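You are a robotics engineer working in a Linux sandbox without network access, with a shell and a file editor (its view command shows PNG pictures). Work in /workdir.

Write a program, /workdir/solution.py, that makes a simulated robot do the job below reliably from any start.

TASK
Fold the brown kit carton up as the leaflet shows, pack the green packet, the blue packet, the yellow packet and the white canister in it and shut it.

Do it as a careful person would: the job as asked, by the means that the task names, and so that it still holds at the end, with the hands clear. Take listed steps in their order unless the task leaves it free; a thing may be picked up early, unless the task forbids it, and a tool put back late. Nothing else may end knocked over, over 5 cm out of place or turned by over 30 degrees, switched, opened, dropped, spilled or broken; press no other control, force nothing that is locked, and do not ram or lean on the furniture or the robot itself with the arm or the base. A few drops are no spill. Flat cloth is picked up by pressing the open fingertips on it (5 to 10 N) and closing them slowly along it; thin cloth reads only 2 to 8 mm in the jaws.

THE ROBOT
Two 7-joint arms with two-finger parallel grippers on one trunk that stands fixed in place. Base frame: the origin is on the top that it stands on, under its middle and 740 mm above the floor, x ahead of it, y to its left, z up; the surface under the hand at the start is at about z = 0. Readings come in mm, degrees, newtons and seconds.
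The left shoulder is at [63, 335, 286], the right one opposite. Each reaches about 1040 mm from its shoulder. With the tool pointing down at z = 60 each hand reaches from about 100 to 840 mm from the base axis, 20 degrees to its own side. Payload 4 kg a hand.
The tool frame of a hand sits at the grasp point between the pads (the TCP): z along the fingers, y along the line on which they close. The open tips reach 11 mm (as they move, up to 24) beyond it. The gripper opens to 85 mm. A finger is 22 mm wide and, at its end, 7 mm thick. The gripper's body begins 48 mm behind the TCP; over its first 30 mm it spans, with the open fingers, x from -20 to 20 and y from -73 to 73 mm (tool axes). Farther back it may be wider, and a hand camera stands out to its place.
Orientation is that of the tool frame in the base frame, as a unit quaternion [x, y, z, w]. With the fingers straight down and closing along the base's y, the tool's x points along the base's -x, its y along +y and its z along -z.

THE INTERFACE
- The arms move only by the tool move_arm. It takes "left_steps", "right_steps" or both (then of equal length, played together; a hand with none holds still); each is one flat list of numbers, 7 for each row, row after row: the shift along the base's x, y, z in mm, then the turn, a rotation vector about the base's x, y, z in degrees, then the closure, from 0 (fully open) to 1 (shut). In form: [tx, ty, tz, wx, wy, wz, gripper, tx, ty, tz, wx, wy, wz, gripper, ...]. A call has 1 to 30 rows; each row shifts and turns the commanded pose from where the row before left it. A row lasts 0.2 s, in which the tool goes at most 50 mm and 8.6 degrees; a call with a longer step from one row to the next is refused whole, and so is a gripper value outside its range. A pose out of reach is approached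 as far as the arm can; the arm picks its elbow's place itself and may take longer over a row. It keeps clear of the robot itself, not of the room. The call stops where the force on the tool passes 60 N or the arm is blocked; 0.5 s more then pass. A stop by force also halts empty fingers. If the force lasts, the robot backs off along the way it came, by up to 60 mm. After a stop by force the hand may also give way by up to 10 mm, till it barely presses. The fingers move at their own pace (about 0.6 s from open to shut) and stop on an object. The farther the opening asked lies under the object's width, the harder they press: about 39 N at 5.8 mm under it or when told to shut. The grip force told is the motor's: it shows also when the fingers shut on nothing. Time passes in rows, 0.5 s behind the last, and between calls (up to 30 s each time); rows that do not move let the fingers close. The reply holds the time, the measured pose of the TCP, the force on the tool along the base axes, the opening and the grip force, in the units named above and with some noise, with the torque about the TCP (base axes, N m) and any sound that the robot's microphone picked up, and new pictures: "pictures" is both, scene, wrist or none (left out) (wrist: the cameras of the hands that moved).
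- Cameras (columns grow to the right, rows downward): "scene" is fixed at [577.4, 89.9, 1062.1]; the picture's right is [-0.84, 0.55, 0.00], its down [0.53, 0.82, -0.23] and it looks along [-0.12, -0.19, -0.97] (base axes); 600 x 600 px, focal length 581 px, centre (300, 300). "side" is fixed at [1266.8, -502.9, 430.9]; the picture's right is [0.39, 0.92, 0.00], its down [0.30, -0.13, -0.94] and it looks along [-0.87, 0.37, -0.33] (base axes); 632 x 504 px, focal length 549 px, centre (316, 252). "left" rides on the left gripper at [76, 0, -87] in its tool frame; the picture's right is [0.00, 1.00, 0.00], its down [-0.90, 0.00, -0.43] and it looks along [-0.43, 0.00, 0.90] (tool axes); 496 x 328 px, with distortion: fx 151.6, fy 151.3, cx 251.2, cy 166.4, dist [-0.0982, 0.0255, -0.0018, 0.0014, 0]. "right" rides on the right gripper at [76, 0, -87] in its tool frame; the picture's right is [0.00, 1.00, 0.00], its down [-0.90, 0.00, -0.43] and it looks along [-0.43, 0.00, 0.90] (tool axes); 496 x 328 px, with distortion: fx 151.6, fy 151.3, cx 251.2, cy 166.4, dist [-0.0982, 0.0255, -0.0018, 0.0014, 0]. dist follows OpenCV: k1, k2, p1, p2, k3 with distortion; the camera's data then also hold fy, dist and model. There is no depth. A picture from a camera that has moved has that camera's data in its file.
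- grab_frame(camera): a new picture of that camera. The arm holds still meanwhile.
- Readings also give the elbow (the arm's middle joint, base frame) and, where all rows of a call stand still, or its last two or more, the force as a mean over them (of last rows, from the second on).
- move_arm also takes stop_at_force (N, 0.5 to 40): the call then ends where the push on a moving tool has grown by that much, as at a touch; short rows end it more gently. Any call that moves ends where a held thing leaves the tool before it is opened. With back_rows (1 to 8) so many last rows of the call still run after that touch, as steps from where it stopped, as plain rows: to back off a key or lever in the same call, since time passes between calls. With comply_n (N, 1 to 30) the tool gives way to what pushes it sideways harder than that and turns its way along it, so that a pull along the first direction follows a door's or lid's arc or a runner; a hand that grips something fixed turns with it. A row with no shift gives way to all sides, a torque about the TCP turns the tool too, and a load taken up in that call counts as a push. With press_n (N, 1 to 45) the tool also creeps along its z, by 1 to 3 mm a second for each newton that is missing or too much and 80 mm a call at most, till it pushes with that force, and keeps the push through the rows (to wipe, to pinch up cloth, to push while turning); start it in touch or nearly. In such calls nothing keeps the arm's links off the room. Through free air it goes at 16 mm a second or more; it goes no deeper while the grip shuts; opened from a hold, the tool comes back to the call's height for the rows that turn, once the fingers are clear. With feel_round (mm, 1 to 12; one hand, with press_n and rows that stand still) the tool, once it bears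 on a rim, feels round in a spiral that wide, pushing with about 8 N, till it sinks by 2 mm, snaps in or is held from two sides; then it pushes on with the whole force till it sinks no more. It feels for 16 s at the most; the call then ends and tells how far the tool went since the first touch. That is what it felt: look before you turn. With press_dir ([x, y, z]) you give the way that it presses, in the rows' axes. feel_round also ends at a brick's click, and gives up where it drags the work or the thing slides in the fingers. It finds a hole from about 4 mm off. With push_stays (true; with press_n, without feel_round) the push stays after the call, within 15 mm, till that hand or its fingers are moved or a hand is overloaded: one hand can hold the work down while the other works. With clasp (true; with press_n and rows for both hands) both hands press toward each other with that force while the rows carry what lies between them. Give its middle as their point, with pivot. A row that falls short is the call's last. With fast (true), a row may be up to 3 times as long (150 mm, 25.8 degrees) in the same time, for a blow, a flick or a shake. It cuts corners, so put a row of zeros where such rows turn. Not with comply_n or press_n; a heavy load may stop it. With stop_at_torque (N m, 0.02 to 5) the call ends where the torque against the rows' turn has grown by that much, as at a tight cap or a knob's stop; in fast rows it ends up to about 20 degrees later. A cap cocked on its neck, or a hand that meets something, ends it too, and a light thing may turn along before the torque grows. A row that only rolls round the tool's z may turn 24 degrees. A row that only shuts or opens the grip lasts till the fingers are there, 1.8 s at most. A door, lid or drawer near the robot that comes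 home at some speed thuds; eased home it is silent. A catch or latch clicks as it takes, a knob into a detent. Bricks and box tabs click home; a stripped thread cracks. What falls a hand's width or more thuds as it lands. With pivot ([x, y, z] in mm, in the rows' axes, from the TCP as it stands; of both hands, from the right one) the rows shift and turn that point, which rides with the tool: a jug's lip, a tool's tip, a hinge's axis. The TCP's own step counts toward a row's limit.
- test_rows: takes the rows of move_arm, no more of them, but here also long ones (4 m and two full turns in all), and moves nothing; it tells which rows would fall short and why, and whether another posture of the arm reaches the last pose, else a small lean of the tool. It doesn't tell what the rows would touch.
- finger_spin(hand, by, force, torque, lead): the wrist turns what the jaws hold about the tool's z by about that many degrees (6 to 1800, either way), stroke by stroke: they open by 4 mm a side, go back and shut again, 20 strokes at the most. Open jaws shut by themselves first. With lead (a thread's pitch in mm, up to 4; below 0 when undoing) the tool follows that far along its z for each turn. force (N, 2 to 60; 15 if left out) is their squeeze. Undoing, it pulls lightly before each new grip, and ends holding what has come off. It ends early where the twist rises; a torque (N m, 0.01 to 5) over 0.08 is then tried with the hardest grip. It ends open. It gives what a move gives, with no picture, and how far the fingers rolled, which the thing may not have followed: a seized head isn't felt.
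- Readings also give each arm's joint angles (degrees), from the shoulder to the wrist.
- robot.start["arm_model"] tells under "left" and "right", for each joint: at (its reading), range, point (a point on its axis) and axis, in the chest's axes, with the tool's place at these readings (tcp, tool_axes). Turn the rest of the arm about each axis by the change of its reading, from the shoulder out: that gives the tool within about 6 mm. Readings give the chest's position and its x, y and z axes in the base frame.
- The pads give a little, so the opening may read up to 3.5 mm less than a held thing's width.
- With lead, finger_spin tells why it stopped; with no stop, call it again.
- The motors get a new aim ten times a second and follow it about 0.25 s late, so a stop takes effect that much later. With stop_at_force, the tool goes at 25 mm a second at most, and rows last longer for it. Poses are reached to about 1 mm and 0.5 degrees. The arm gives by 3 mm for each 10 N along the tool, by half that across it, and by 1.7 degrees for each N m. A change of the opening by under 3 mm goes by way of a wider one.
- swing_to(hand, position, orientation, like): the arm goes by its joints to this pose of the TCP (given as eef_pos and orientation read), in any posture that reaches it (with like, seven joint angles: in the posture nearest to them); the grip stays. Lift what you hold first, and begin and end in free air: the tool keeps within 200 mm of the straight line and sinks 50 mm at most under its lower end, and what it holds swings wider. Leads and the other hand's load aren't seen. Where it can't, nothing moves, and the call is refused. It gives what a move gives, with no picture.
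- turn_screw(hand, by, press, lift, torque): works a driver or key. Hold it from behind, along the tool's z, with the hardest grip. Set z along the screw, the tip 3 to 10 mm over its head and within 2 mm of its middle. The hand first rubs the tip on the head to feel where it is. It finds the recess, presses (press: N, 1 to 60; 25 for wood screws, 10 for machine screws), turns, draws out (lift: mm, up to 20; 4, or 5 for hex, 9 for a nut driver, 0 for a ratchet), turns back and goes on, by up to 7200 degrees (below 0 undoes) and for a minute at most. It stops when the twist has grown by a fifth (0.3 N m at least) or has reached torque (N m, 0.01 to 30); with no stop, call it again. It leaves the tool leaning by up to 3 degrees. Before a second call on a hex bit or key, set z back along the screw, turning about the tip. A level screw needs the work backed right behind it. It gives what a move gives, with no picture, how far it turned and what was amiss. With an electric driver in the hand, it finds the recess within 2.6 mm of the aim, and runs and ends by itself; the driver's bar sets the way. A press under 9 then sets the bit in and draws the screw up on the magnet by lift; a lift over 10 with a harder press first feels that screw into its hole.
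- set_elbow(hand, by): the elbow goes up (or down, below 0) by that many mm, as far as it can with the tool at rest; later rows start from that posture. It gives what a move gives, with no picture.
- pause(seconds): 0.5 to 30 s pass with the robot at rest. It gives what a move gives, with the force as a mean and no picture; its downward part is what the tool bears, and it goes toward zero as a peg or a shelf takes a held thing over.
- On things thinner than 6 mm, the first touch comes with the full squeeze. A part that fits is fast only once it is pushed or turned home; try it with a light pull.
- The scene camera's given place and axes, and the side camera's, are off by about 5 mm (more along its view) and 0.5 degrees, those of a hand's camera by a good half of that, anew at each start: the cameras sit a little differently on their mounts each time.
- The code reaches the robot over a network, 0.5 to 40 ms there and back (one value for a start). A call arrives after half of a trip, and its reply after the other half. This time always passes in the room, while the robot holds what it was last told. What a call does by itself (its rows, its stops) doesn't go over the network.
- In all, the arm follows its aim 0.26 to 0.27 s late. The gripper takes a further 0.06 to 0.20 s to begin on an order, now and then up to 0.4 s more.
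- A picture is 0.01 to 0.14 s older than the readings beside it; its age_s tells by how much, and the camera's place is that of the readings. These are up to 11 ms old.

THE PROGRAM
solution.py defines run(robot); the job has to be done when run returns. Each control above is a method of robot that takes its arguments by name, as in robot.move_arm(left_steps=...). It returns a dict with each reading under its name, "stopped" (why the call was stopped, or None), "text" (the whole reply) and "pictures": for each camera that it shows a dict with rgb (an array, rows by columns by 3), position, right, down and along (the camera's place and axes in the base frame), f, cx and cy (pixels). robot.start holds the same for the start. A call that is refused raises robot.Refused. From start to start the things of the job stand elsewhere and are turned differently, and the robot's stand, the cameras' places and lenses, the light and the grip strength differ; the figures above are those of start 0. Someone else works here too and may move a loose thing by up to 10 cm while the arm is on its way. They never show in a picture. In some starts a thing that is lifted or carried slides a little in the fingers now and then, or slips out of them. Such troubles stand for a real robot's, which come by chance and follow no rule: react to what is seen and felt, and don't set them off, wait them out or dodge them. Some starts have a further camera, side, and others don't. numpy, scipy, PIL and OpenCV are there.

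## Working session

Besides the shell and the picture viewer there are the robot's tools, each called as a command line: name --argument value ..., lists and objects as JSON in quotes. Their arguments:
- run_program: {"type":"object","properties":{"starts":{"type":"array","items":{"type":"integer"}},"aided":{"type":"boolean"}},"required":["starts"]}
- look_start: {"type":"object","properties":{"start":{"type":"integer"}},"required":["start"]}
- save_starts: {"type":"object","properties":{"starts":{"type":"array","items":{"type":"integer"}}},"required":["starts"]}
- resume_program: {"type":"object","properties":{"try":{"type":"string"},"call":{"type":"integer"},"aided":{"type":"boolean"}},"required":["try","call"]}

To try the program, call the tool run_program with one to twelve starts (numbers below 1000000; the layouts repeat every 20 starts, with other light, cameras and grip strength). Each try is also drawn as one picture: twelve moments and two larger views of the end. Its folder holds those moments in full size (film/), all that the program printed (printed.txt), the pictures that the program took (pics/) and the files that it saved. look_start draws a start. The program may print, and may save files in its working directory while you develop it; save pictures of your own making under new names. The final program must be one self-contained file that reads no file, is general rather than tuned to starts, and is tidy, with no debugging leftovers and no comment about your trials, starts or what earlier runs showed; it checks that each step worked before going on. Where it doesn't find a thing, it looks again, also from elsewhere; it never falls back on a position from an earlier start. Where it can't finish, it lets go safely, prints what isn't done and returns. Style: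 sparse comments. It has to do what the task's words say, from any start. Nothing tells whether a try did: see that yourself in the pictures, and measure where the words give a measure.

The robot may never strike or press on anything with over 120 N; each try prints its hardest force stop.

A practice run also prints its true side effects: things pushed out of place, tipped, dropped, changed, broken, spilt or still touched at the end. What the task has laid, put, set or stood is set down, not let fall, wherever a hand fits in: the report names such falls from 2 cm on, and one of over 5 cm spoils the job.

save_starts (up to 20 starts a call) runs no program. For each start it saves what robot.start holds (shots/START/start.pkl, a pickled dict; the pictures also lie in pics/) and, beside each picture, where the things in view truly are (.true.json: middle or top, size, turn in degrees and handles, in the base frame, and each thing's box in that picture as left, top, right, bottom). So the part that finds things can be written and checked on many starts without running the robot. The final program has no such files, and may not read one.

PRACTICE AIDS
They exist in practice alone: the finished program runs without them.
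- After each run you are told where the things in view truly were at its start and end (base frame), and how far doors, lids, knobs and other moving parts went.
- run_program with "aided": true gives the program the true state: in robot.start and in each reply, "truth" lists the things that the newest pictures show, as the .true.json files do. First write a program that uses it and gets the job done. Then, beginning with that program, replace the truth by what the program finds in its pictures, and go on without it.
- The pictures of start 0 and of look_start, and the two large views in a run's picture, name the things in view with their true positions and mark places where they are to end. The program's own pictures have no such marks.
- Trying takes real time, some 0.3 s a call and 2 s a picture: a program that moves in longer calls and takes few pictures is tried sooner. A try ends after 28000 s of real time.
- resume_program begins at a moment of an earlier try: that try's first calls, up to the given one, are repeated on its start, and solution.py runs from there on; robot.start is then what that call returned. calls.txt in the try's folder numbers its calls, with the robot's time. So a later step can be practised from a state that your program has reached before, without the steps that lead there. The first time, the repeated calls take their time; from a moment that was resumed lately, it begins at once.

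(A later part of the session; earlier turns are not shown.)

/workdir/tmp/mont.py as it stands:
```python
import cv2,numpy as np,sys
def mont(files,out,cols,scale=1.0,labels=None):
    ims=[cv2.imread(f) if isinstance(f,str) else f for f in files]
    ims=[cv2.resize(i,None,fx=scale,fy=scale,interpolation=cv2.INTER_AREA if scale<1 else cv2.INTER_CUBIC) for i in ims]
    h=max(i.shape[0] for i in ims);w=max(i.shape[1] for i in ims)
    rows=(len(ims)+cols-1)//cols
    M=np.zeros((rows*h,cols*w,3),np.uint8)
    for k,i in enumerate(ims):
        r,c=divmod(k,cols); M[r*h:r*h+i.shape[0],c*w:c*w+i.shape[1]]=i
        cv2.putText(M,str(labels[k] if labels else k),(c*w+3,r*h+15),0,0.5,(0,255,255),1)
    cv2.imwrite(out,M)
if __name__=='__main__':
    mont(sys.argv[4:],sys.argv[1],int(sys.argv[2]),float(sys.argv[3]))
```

View /workdir/tmp/m.png

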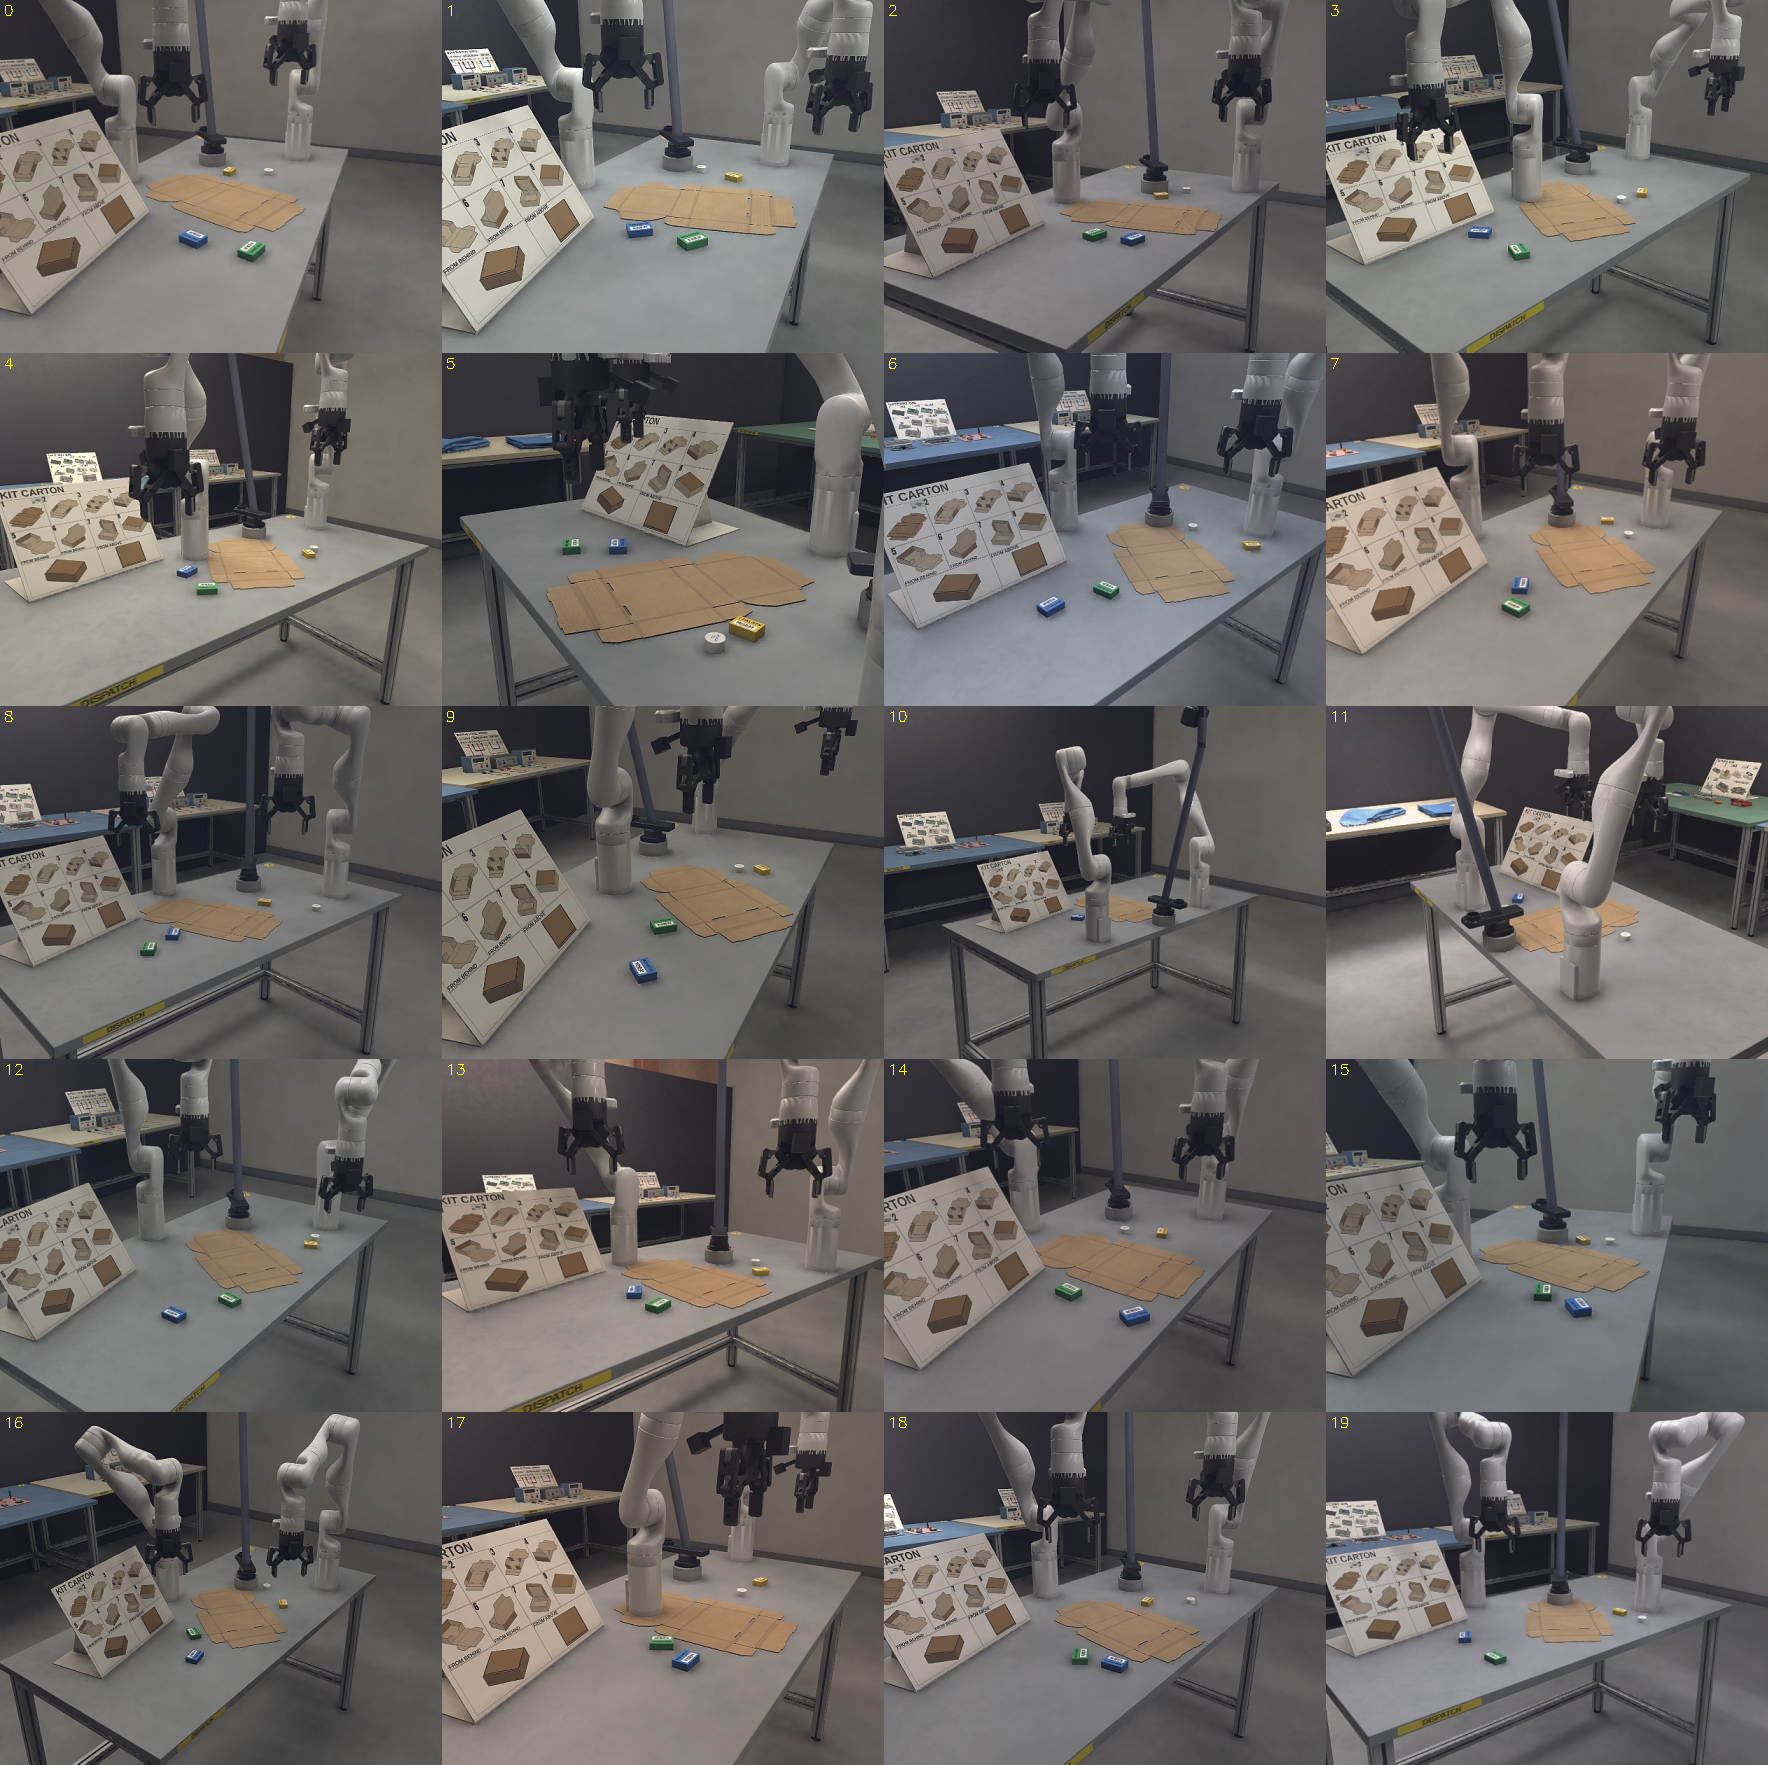

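```bash
cd /workdir; mkdir -p dev; cat > dev/lib0.py <<'E'
import numpy as np, cv2, pickle
from scipy.spatial.transform import Rotation as Rot
A=np.array
def unit(v):
    v=np.asarray(v,float); return v/np.linalg.norm(v)
def frame(z,x):
    z=unit(z); x=np.asarray(x,float); x=unit(x-z*(x@z)); return np.column_stack([x,np.cross(z,x),z])
class Bot:
    def __init__(s,robot):
        s.r=robot; s.last=robot.start; s.g={'left':0.,'right':0.}
    def pose(s,h):
        return A(s.last[h+'_eef_pos'],float), Rot.from_quat(s.last[h+'_orientation']).as_matrix()
    def rows(s,h,p,R=None,g=None,step=45,n=None):
        p0,R0=s.pose(h)
        R=R0 if R is None else R
        d=A(p,float)-p0; w=np.degrees(Rot.from_matrix(R@R0.T).as_rotvec())
        n=n or int(max(1,np.ceil(np.linalg.norm(d)/step),np.ceil(np.linalg.norm(w)/8.3)))
        if g is not None: s.g[h]=g
        return [list(d/n)+list(w/n)+[s.g[h]] for _ in range(n)]
    def go(s,h,p,R=None,g=None,step=45,**k):
        rows=s.rows(h,p,R,g,step)
        for i in range(0,len(rows),30):
            s.last=s.r.move_arm(**{h+'_steps':[float(x) for r in rows[i:i+30] for x in r]},**k)
            if s.last['stopped']: print('STOP',s.last['stopped']); break
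        return s.last
    def snap(s,cam,name):
        r=s.r.grab_frame(camera=cam); p=r['pictures'][cam]
        pickle.dump(p,open(name+'.pkl','wb')); return p
E
cat > dev/e1.py <<'E'
def run(robot):
    b=Bot(robot)
    print(robot.start.get('truth'))
    c=A([444.,-523,133]); u=A([np.cos(np.radians(140)),np.sin(np.radians(140)),0]); n=A([u[1],-u[0],0]); 
    up=unit(-n*140+A([0,0,265.])); N=unit(np.cross(u,up))
    if N@n<0: N=-N
    b.go('left',[400,350,330])
    r=b.last; print(r['text']); print(r.keys())
    b.go('right',[480,-330,330])
    R=frame(-N+0.1*up*0,up)
    for k,(a,v) in enumerate([(-100,20),(0,20),(100,20),(100,-50),(0,-50),(-100,-50)]):
        p=c+n*26+u*a+up*v+N*50
        if k==0:
            r=b.go('right',p+N*100,R); print(r['text'])
        r=b.go('right',p,R); print(p,r['right_eef_pos'],r['right_joint angles'])
        b.snap('right',f'leaf{k}')
    b.go('right',p+N*150,R)
    b.go('right',[400,-250,400],frame([0,0,-1],[-1,0,0]))
    cc=A([366.,-76,0]); f=A([np.cos(np.radians(29)),np.sin(np.radians(29)),0]); s=A([-f[1],f[0],0])
    b.go('right',[400,-450,450])
    b.snap('scene','scene'); b.snap('side','side')
    k=0
    for a,v in [(150,0),(150,70),(150,-70),(0,-70),(0,70),(-150,70),(-150,-70)]:
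        b.go('left',cc+f*(a+40)+s*v+A([0,0,40 if k else 150]),frame([0,0,-1],-f))
        b.snap('left',f'blank{k}'); k+=1
    print(b.last['text'])
E
cat dev/lib0.py dev/e1.py > solution.py
```

```text
(no output)
```

run_program --starts '[0]' --aided true

```text
start 0: the program ran to its end; ended at 27 s after 34 calls; force stops 0; side effects: none; picture: runs/002_start0/film.png
truly, at the start (base frame, mm): brown kit carton middle [366.0, -76.0, 2.0], turned 119.0 degrees; green packet middle [631.0, -161.0, 9.0], turned -58.0 degrees; brown kit carton inside top [365.0, -77.0, 3.0], turned 119.0 degrees; blue packet middle [534.0, -259.0, 9.0], turned -150.0 degrees; yellow packet middle [137.0, 8.0, 9.0], turned -48.0 degrees; white canister middle [191.0, 129.0, 9.0], turned -45.0 degrees; brown kit carton left side middle [422.0, -178.0, 2.0], turned to 0.0 degrees (shut 90.0, open 0.0); brown kit carton left back ear middle [338.0, -224.0, 2.0], turned to 0.0 degrees (shut 90.0, open 0.0); brown kit carton left front ear middle [508.0, -131.0, 2.0], turned to -0.0 degrees (shut 90.0, open 0.0); carton leaflet middle [444.0, -523.0, 133.0], turned 140.0 degrees; brown kit carton right front ear middle [396.0, 73.0, 2.0], turned to -0.0 degrees (shut 90.0, open 0.0); brown kit carton right side middle [310.0, 26.0, 2.0], turned to 0.0 degrees (shut 90.0, open 0.0); brown kit carton left lid wing middle [251.0, -260.0, 2.0], turned to 0.0 degrees (shut 90.0, open 0.0); brown kit carton front wall middle [451.0, -30.0, 2.0], turned to -0.0 degrees (shut 90.0, open 0.0); brown kit carton wall top middle [475.0, -16.0, 2.0], turned to -0.0 degrees (shut 90.0, open 0.0); brown kit carton inner wall middle [499.0, -3.0, 2.0], turned to -0.0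 degrees (shut 90.0, open 0.0)
truly, at the end (base frame, mm): brown kit carton middle [366.0, -76.0, 2.0], turned 119.0 degrees; green packet middle [631.0, -161.0, 9.0], turned -58.0 degrees; brown kit carton inside top [365.0, -77.0, 3.0], turned 119.0 degrees; blue packet middle [534.0, -259.0, 9.0], turned -150.0 degrees; yellow packet middle [137.0, 8.0, 9.0], turned -48.0 degrees; white canister middle [191.0, 129.0, 9.0], turned -45.0 degrees; brown kit carton left back ear middle [338.0, -224.0, 2.0], turned to 0.0 degrees (shut 90.0, open 0.0); brown kit carton back wall middle [282.0, -123.0, 2.0], turned to -0.0 degrees (shut 90.0, open 0.0); brown kit carton left lid wing middle [251.0, -260.0, 2.0], turned to 0.0 degrees (shut 90.0, open 0.0); brown kit carton lid middle [202.0, -167.0, 2.0], turned to -0.0 degrees (shut 90.0, open 0.0); brown kit carton left side middle [422.0, -178.0, 2.0], turned to 0.0 degrees (shut 90.0, open 0.0); brown kit carton lid flap middle [127.0, -208.0, 2.0], turned to 0.0 degrees (shut 90.0, open 0.0); brown kit carton right back ear middle [226.0, -21.0, 2.0], turned to 0.0 degrees (shut 90.0, open 0.0); brown kit carton right lid wing middle [149.0, -76.0, 2.0], turned to 0.0 degrees (shut 90.0, open 0.0); brown kit carton left front ear middle [508.0, -131.0, 2.0], turned to -0.0 degrees (shut 90.0, open 0.0); brown kit carton right side middle [310.0, 26.0, 2.0], turned to 0.0 degrees (shut 90.0, open 0.0)
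truly, parts that move: brown kit carton left side turns from 90 (shut) to 0 (open) degrees: 0 at the start, 0 to 0 on the way, 0 at the end; brown kit carton left back ear turns from 90 (shut) to 0 (open) degrees: 0 at the start, 0 to 0 on the way, 0 at the end; brown kit carton left front ear turns from 90 (shut) to 0 (open) degrees: -0 at the start, -0 to -0 on the way, -0 at the end; brown kit carton right front ear turns from 90 (shut) to 0 (open) degrees: -0 at the start, -0 to -0 on the way, -0 at the end; brown kit carton right side turns from 90 (shut) to 0 (open) degrees: 0 at the start, 0 to 0 on the way, 0 at the end; brown kit carton left lid wing turns from 90 (shut) to 0 (open) degrees: 0 at the start, 0 to 0 on the way, 0 at the end; brown kit carton front wall turns from 90 (shut) to 0 (open) degrees: -0 at the start, -0 to -0 on the way, -0 at the end; brown kit carton wall top turns from 90 (shut) to 0 (open) degrees: -0 at the start, -0 to -0 on the way, -0 at the end
eft joints allow a turn about the tool's z of", 'chest position', 'chest axes', 'truth', 'pictures'])
time_s: 6.1
left_eef_pos: [398.9, 349.7, 329.4]
left_orientation: [0.0, 1.0, 0.0, 0.001]
left_force: [0.2, 0.3, -0.2]
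left_wrist_torque: [-0.01, 0.0, -0.05]
left_grip_width: 85.2
left_gripper_force: 0.1
left_joint angles: [-50.5, 8.9, -54.0, 96.6, 7.4, 78.1, 175.2]
left_elbow: [91.3, 382.2, 700.8]
right_eef_pos: [536.3, -389.4, 282.8]
right_orientation: [-0.161, 0.96, -0.098, -0.205]
right_force: [0.1, 0.1, 0.7]
right_wrist_torque: [-0.02, -0.01, -0.01]
right_grip_width: 85.2
right_gripper_force: 0.0
right_joint angles: [-19.8, 52.1, -59.5, 55.0, 47.6, 117.2, 175.1]
right_elbow: [364.1, -452.0, 549.2]
right hand out of reach, approached as far as the arm can: row 5 (row 5: joint 6, 7 at its end (1 is at the shoulder); short by 19.0 mm and 7.0 degrees)
right joints allow a turn about the tool's z of: [360.0, 0.0]
chest position: [-0.1, -0.0, 285.9]
chest axes: [[1.0, 0.0001, 0.0], [-0.0001, 1.0, 0.0], [0.0, 0.0, 1.0]]
[ 559.72915751 -540.65174346  174.03991934] [536.6, -391.0, 281.0] [-19.6, 52.2, -59.3, 55.3, 48.1, 117.2, 175.4]
[ 483.1247132  -476.37298249  174.03991934] [534.0, -392.9, 277.6] [-19.8, 52.5, -59.1, 55.8, 48.2, 117.2, 175.7]
[ 406.52026889 -412.09422152  174.03991934] [524.5, -393.0, 270.9] [-19.6, 52.7, -58.8, 58.2, 48.3, 117.4, 175.7]
[ 427.53844175 -387.0457385   112.14638245] [474.6, -390.3, 190.2] [-15.1, 60.1, -54.5, 71.0, 51.1, 117.5, 175.6]
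[ 504.14288606 -451.32449947  112.14638245] [474.9, -391.8, 187.0] [-15.2, 60.3, -54.5, 71.4, 51.4, 117.1, 175.8]
[ 580.74733037 -515.60326044  112.14638245] [475.2, -393.1, 185.4] [-15.0, 60.6, -54.2, 71.3, 51.7, 117.3, 175.8]
time_s: 26.6
left_eef_pos: [303.4, -190.3, 40.5]
left_orientation: [-0.253, 0.967, -0.001, -0.004]
left_force: [-0.1, -0.2, -0.5]
left_wrist_torque: [-0.02, 0.03, -0.02]
left_grip_width: 85.2
left_gripper_force: 0.1
left_joint angles: [49.1, 55.9, -30.3, 76.5, 29.8, 55.5, 65.5]
left_elbow: [291.4, 73.6, 524.0]
right_eef_pos: [400.1, -450.8, 450.3]
right_orientation: [-0.001, 1.0, -0.003, 0.001]
right_force: [0.5, -0.8, 0.3]
right_wrist_torque: [-0.04, -0.02, 0.02]
right_grip_width: 85.2
right_gripper_force: 0.0
right_joint angles: [-71.8, 22.3, -83.1, 71.2, 23.2, 104.7, 175.6]
right_elbow: [99.0, -479.6, 676.2]
left joints allow a turn about the tool's z of: [130.0, -300.0]
chest position: [-0.1, -0.0, 285.9]
chest axes: [[1.0, 0.0, 0.0], [0.0, 1.0, 0.0], [0.0, 0.0, 1.0]]
```

```bash
cd /workdir; ls runs/002_start0 runs/002_start0/*/; cat runs/002_start0/calls.txt | head -20; head -c 6000 runs/002_start0/printed.txt; python3 - <<'E'
import pickle,cv2,sys
sys.path.insert(0,'tmp')
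from mont import mont
import glob
d='runs/002_start0/'
fs=sorted(glob.glob(d+'pics/*right.png')); print(fs)
mont(fs[-3:],'tmp/m.png',2,2.0)
E
```

```text
runs/002_start0:
blank0.pkl
blank1.pkl
blank2.pkl
blank3.pkl
blank4.pkl
blank5.pkl
blank6.pkl
calls.txt
film
film.png
leaf0.pkl
leaf1.pkl
leaf2.pkl
leaf3.pkl
leaf4.pkl
leaf5.pkl
pics
printed.txt
scene.pkl
side.pkl
solution.py

runs/002_start0/film/:
00_0s.png
01_6s.png
02_6s.png
03_11s.png
04_11s.png
05_16s.png
06_16s.png
07_21s.png
08_21s.png
09_27s.png
10_27s.png
11_27s.png

runs/002_start0/pics/:
000_left.json
000_left.png
000_right.json
000_right.png
000_scene.json
000_scene.png
000_side.json
000_side.png
006_right.json
006_right.png
008_right.json
008_right.png
010_right.json
010_right.png
012_right.json
012_right.png
014_right.json
014_right.png
017_right.json
017_right.png
021_scene.json
021_scene.png
022_side.json
022_side.png
024_left.json
024_left.png
026_left.json
026_left.png
029_left.json
029_left.png
031_left.json
031_left.png
033_left.json
033_left.png
035_left.json
035_left.png
038_left.json
038_left.png
1 3.5 s move_arm
2 4.5 s move_arm
3 6.1 s move_arm
4 6.9 s move_arm
5 6.9 s grab_frame
6 7.6 s move_arm
7 7.7 s grab_frame
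8 8.4 s move_arm
9 8.4 s grab_frame
10 9.8 s move_arm
11 9.8 s grab_frame
12 10.5 s move_arm
13 10.6 s grab_frame
14 11.3 s move_arm
15 11.3 s grab_frame
16 12.1 s move_arm
17 14.0 s move_arm
18 15.7 s move_arm
19 15.8 s grab_frame
20 15.8 s grab_frame
[{'name': 'brown kit carton', 'centre': [366.0, -76.0, 2.0], 'size': [183.0, 143.0, 3.0], 'yaw': 119.0, 'tilt': 0, 'foot_top_z': [0.0, 3.0]}, {'name': 'green packet', 'centre': [631.0, -161.0, 9.0], 'size': [54.0, 38.0, 18.0], 'yaw': -58.0, 'tilt': 0, 'foot_top_z': [0.0, 18.0]}, {'name': 'brown kit carton inside', 'top': [365.0, -77.0, 3.0], 'size': [156.0, 106.0], 'yaw': 119.0}, {'name': 'blue packet', 'centre': [534.0, -259.0, 9.0], 'size': [54.0, 38.0, 18.0], 'yaw': -150.0, 'tilt': 0, 'foot_top_z': [0.0, 18.0]}, {'name': 'yellow packet', 'centre': [137.0, 8.0, 9.0], 'size': [45.0, 30.0, 18.0], 'yaw': -48.0, 'tilt': 0, 'foot_top_z': [0.0, 18.0]}, {'name': 'white canister', 'centre': [191.0, 129.0, 9.0], 'size': [30.0, 30.0, 18.0], 'yaw': -45.0, 'tilt': 0, 'foot_top_z': [0.0, 18.0]}, {'name': 'brown kit carton left side', 'centre': [422.0, -178.0, 2.0], 'moves': 'turns', 'axis': [-0.88, -0.48, 0.0], 'pivot': [410.0, -156.0, 2.0], 'now': 0.0, 'shut_open': [90.0, 0.0]}, {'name': 'brown kit carton left back ear', 'centre': [338.0, -224.0, 2.0], 'handles': [[315.0, -225.0, 2.0]], 'moves': 'turns', 'axis': [-0.48, 0.88, 0.0], 'pivot': [363.0, -211.0, 2.0], 'now': 0.0, 'shut_open': [90.0, 0.0]}, {'name': 'brown kit carton left front ear', 'centre': [508.0, -131.0, 2.0], 'handles': [[523.0, -111.0, 2.0]], 'moves': 'turns', 'axis': [0.48, -0.88, 0.0], 'pivot': [482.0, -145.0, 2.0], 'now': -0.0, 'shut_open': [90.0, 0.0]}, {'name': 'carton leaflet', 'centre': [444.0, -523.0, 133.0], 'size': [420.0, 193.0, 265.0], 'yaw': 140.0, 'tilt':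 0, 'foot_top_z': [0.0, 265.0]}, {'name': 'brown kit carton right front ear', 'centre': [396.0, 73.0, 2.0], 'handles': [[418.0, 80.0, 2.0]], 'moves': 'turns', 'axis': [0.48, -0.88, 0.0], 'pivot': [370.0, 59.0, 2.0], 'now': -0.0, 'shut_open': [90.0, 0.0]}, {'name': 'brown kit carton right side', 'centre': [310.0, 26.0, 2.0], 'moves': 'turns', 'axis': [0.88, 0.48, 0.0], 'pivot': [322.0, 4.0, 2.0], 'now': 0.0, 'shut_open': [90.0, 0.0]}, {'name': 'brown kit carton left lid wing', 'centre': [251.0, -260.0, 2.0], 'handles': [[248.0, -279.0, 2.0]], 'moves': 'turns', 'axis': [-0.88, -0.48, 0.0], 'pivot': [244.0, -243.0, 2.0], 'now': 0.0, 'shut_open': [90.0, 0.0]}, {'name': 'brown kit carton front wall', 'centre': [451.0, -30.0, 2.0], 'moves': 'turns', 'axis': [0.48, -0.88, 0.0], 'pivot': [429.0, -41.0, 2.0], 'now': -0.0, 'shut_open': [90.0, 0.0]}, {'name': 'brown kit carton wall top', 'centre': [475.0, -16.0, 2.0], 'moves': 'turns', 'axis': [0.48, -0.88, 0.0], 'pivot': [472.0, -18.0, 2.0], 'now': -0.0, 'shut_open': [90.0, 0.0]}, {'name': 'brown kit carton inner wall', 'centre': [499.0, -3.0, 2.0], 'handles': [[513.0, 5.0, 2.0]], 'moves': 'turns', 'axis': [0.48, -0.88, 0.0], 'pivot': [478.0, -15.0, 2.0], 'now': -0.0, 'shut_open': [90.0, 0.0]}]
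time_s: 3.5
left_eef_pos: [398.8, 350.0, 329.4]
left_orientation: [-0.001, 1.0, 0.0, 0.001]
left_force: [-0.2, 0.0, 0.0]
left_wrist_torque: [0.0, -0.02, -0.01]
left_grip_width: 85.2
left_gripper_force: 0.2
left_joint angles: [-50.7, 9.0, -54.1, 96.6, 7.4, 78.1, 175.3]
left_elbow: [91.3, 382.2, 700.8]
right_eef_pos: [469.9, -273.5, 270.2]
right_orientation: [0.001, 1.0, 0.001, 0.001]
right_force: [0.0, -0.3, -0.1]
right_wrist_torque: [0.01, -0.01, 0.02]
right_grip_width: 85.2
right_gripper_force: 0.0
right_joint angles: [-39.0, 39.9, -82.4, 92.5, 39.8, 83.1, 133.2]
right_elbow: [260.2, -507.3, 613.8]
left joints allow a turn about the tool's z of: [0.0, -350.0]
chest position: [-0.1, -0.0, 285.9]
chest axes: [[1.0, 0.0, 0.0], [0.0, 1.0, 0.0], [0.0, 0.0, 1.0]]
dict_keys(['stopped', 'text', 'time_s', 'left_eef_pos', 'left_orientation', 'left_force', 'left_wrist_torque', 'left_grip_width', 'left_gripper_force', 'left_joint angles', 'left_elbow', 'right_eef_pos', 'right_orientation', 'right_force', 'right_wrist_torque', 'right_grip_width', 'right_gripper_force', 'right_joint angles', 'right_elbow', "left joints allow a turn about the tool's z of", 'chest position', 'chest axes', 'truth', 'pictures'])
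time_s: 6.1
left_eef_pos: [398.9, 349.7, 329.4]
left_orientation: [0.0, 1.0, 0.0, 0.001]
left_force: [0.2, 0.3, -0.2]
left_wrist_torque: [-0.01, 0.0, -0.05]
left_grip_width: 85.2
left_gripper_force: 0.1
left_joint angles: [-50.5, 8.9, -54.0, 96.6, 7.4, 78.1, 175.2]
left_elbow: [91.3, 382.2, 700.8]
right_eef_pos: [536.3, -389.4, 282.8]
right_orientation: [-0.161, 0.96, -0.098, -0.205]
right_force: [0.1, 0.1, 0.7]
right_wrist_torque: [-0.02, -0.01, -0.01]
right_grip_width: 85.2
right_gripper_force: 0.0
right_joint angles: [-19.8, 52.1, -59.5, 55.0, 47.6, 117.2, 175.1]
right_elbow: [364.1, -452.0, 549.2]
right hand out of reach, approached as far as the arm can: row 5 (row 5: joint 6, 7 at its end (1 is at the shoulder); short by 19.0 mm and 7.0 degrees)
right joints allow a turn about the tool's z of: [360.0, 0.0]
chest position: [-0.1, -0.0, 285.9]
chest axes: [[1.0, 0.0001, 0.0], [-0.0001, 1.0, 0.0], [0.0, 0.0, 1.0]]
[ 559.72915751 -540.65174346  174.03991934] [536.6, -391.0, 281.0] [-19.6, 52.2, -59.3, 55.3, 48.1, 117.2, 175.4]
[ 483.1247132  -476.37298249  174.03991934] [534.0, -392.9, 277.6] [-19.8, 52.5, -59.1, 55.8, 48.2, 117.2, 175.7]
[ 406.52026889 -412.09422152  174.03991934] [524.5, -393.0, 270.9] [-19.6, 52.7, -58.8, 58.2, 48.3, 117.4, 175.7]
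[ 427.53844175 -387.0457385   112.14638245] [474.6, -390.3, 190.2] [-15.1, 60.1, -54.5, 71.0, 51.1, 117.5, 175.6]
[ 504.14288606 -451.32449947  112.14638245] [474.9, -391.8, 187.0] [-15.2, 60.3, -54.5, 71.4, 51.4, 117.1, 175.8]
[ 580.74733037 -515.60326044  112.14638245] [475.2, -393.1, 185.4] [-15.0, 60.6, -54.2, 71.3, 51.7, 117.3, 175.8]
time_s: 26.6
left_eef_pos: [303.4, -190.3, 40.5]
left_orientation: [-0.253, 0.967, -0.001, -0.004]
left_force: [-0.1, -0.2, -0.5]
left_wrist_torque: [-0.02, 0.03, -0.02]
left_grip_width: 85.2
left_gripper_force: 0.1
left_joint angles: [49.1, 55.9, -30.3, 76.5, 29.8, 55.5, 65.5]
left_elbow: [291.4, 73.6, 524.0]
right_eef_pos: [400.1, -450.8, 450.3]
right_orientat['runs/002_start0/pics/000_right.png', 'runs/002_start0/pics/006_right.png', 'runs/002_start0/pics/008_right.png', 'runs/002_start0/pics/010_right.png', 'runs/002_start0/pics/012_right.png', 'runs/002_start0/pics/014_right.png', 'runs/002_start0/pics/017_right.png']
```

View /workdir/tmp/m.png

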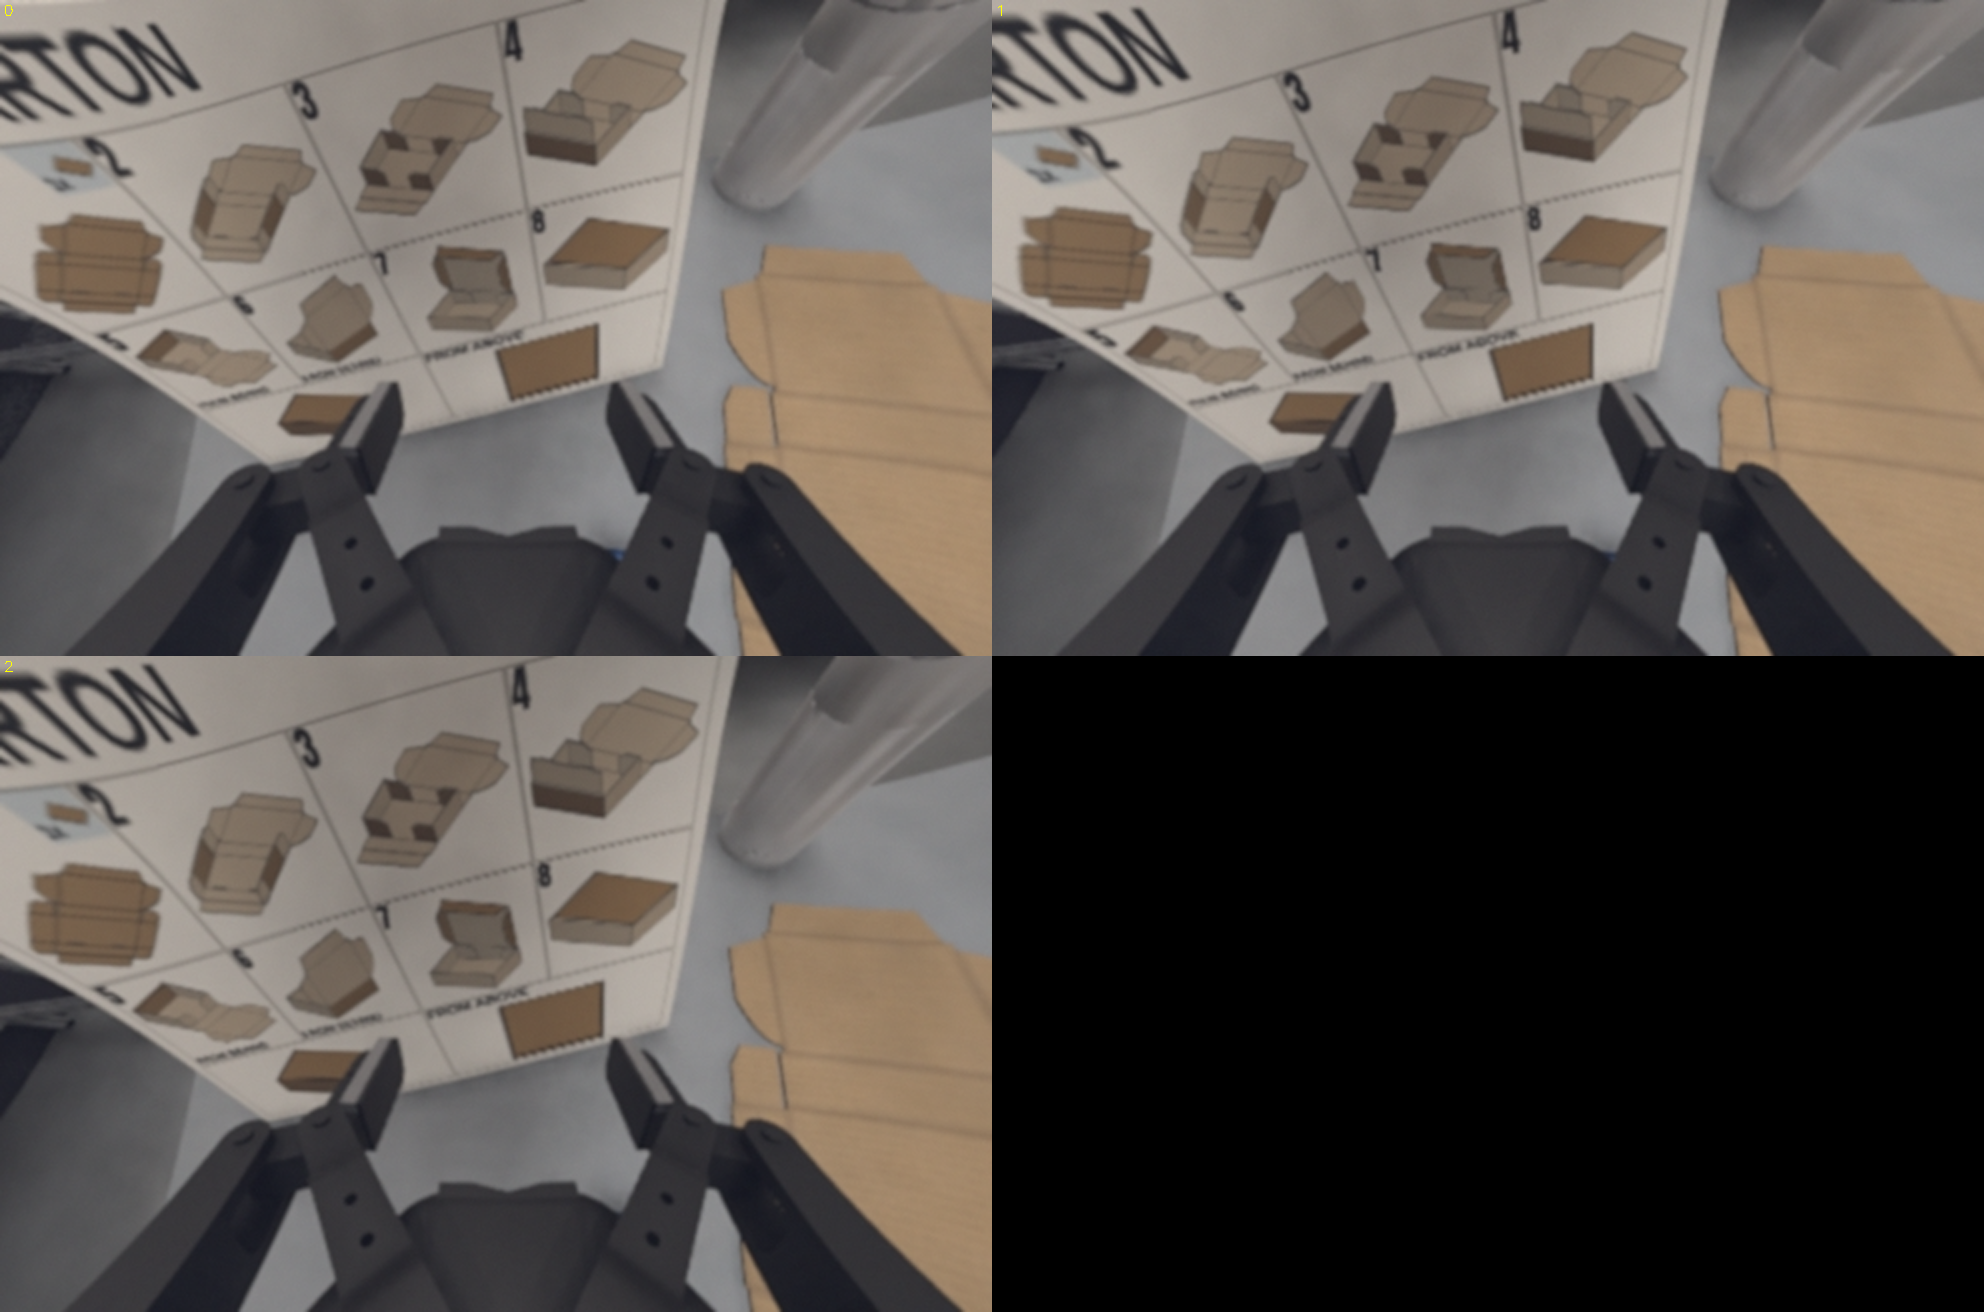

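```bash
cd /workdir; cat > dev/viz.py <<'E'
import numpy as np, cv2, pickle, json
A=np.array
def proj(p,P):
    P=np.asarray(P,float); d=P-A(p['position']); z=d@A(p['along']); zz=np.maximum(z,1e-6)
    x=d@A(p['right'])/zz; y=d@A(p['down'])/zz
    ok=z>1
    if 'dist' in p:
        k1,k2,p1,p2,k3=p['dist']; r2=x*x+y*y; ok=ok&(r2<6); r2=np.minimum(r2,6); s=1+k1*r2+k2*r2*r2+k3*r2**3
        x,y=x*s+2*p1*x*y+p2*(r2+2*x*x), y*s+p1*(r2+2*y*y)+2*p2*x*y
    return np.stack([np.where(ok,p['f']*x+p['cx'],-1e4),np.where(ok,p.get('fy',p['f'])*y+p['cy'],-1e4)],-1)
def rect(p,o,ex,ey,xr,yr,s):
    X,Y=np.meshgrid(np.arange(xr[0],xr[1],1/s),np.arange(yr[1],yr[0],-1/s))
    uv=proj(p,A(o)+X[...,None]*A(ex)+Y[...,None]*A(ey)).astype(np.float32)
    return cv2.remap(np.ascontiguousarray(p['rgb'][...,::-1]),uv[...,0]-.5*0,uv[...,1],cv2.INTER_CUBIC)
def load(f):
    p=json.load(open(f.replace('.png','.json'))); p['rgb']=cv2.imread(f)[...,::-1]; return p
def grid(im,xr,yr,s,st=10):
    im=im.copy()
    for x in range(int(np.ceil(xr[0]/st)*st),xr[1],st):
        u=int((x-xr[0])*s)
        for y in range(int(np.ceil(yr[0]/st)*st),yr[1],st):
            v=int((yr[1]-y)*s); cv2.circle(im,(u,v),2 if x%50==0 and y%50==0 else 0,(255,0,0),-1)
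        if x%(2*st)==0: cv2.putText(im,str(x),(u-10,12),0,.35,(0,255,255),1)
    for y in range(int(np.ceil(yr[0]/st)*st),yr[1],st):
        if y%(2*st)==0: cv2.putText(im,str(y),(0,int((yr[1]-y)*s)+4),0,.35,(0,255,255),1)
    return im
E
python3 - <<'E'
import sys; sys.path[:0]=['dev','tmp']
from viz import *
from mont import mont
d='runs/002_start0/'
a=np.radians(28.8); f=A([np.cos(a),np.sin(a),0]); s=A([-f[1],f[0],0])
ims=[]
p=pickle.load(open(d+'blank1.pkl','rb')); xr=(30,210);yr=(-20,160)
ims.append(grid(rect(p,[366,-76,3],f,s,xr,yr,4),xr,yr,4))
p=pickle.load(open(d+'blank4.pkl','rb')); xr=(-140,40);yr=(-20,160)
ims.append(grid(rect(p,[366,-76,3],f,s,xr,yr,4),xr,yr,4))
p=pickle.load(open(d+'blank5.pkl','rb')); xr=(-310,-130);yr=(-20,160)
ims.append(grid(rect(p,[366,-76,3],f,s,xr,yr,4),xr,yr,4))
p=pickle.load(open(d+'scene.pkl','rb')); xr=(-310,210);yr=(-160,160)
ims.append(grid(rect(p,[366,-76,3],f,s,xr,yr,1.38),xr,yr,1.38,20))
mont(ims,'tmp/m.png',2)
E
```

```text
(no output)
```

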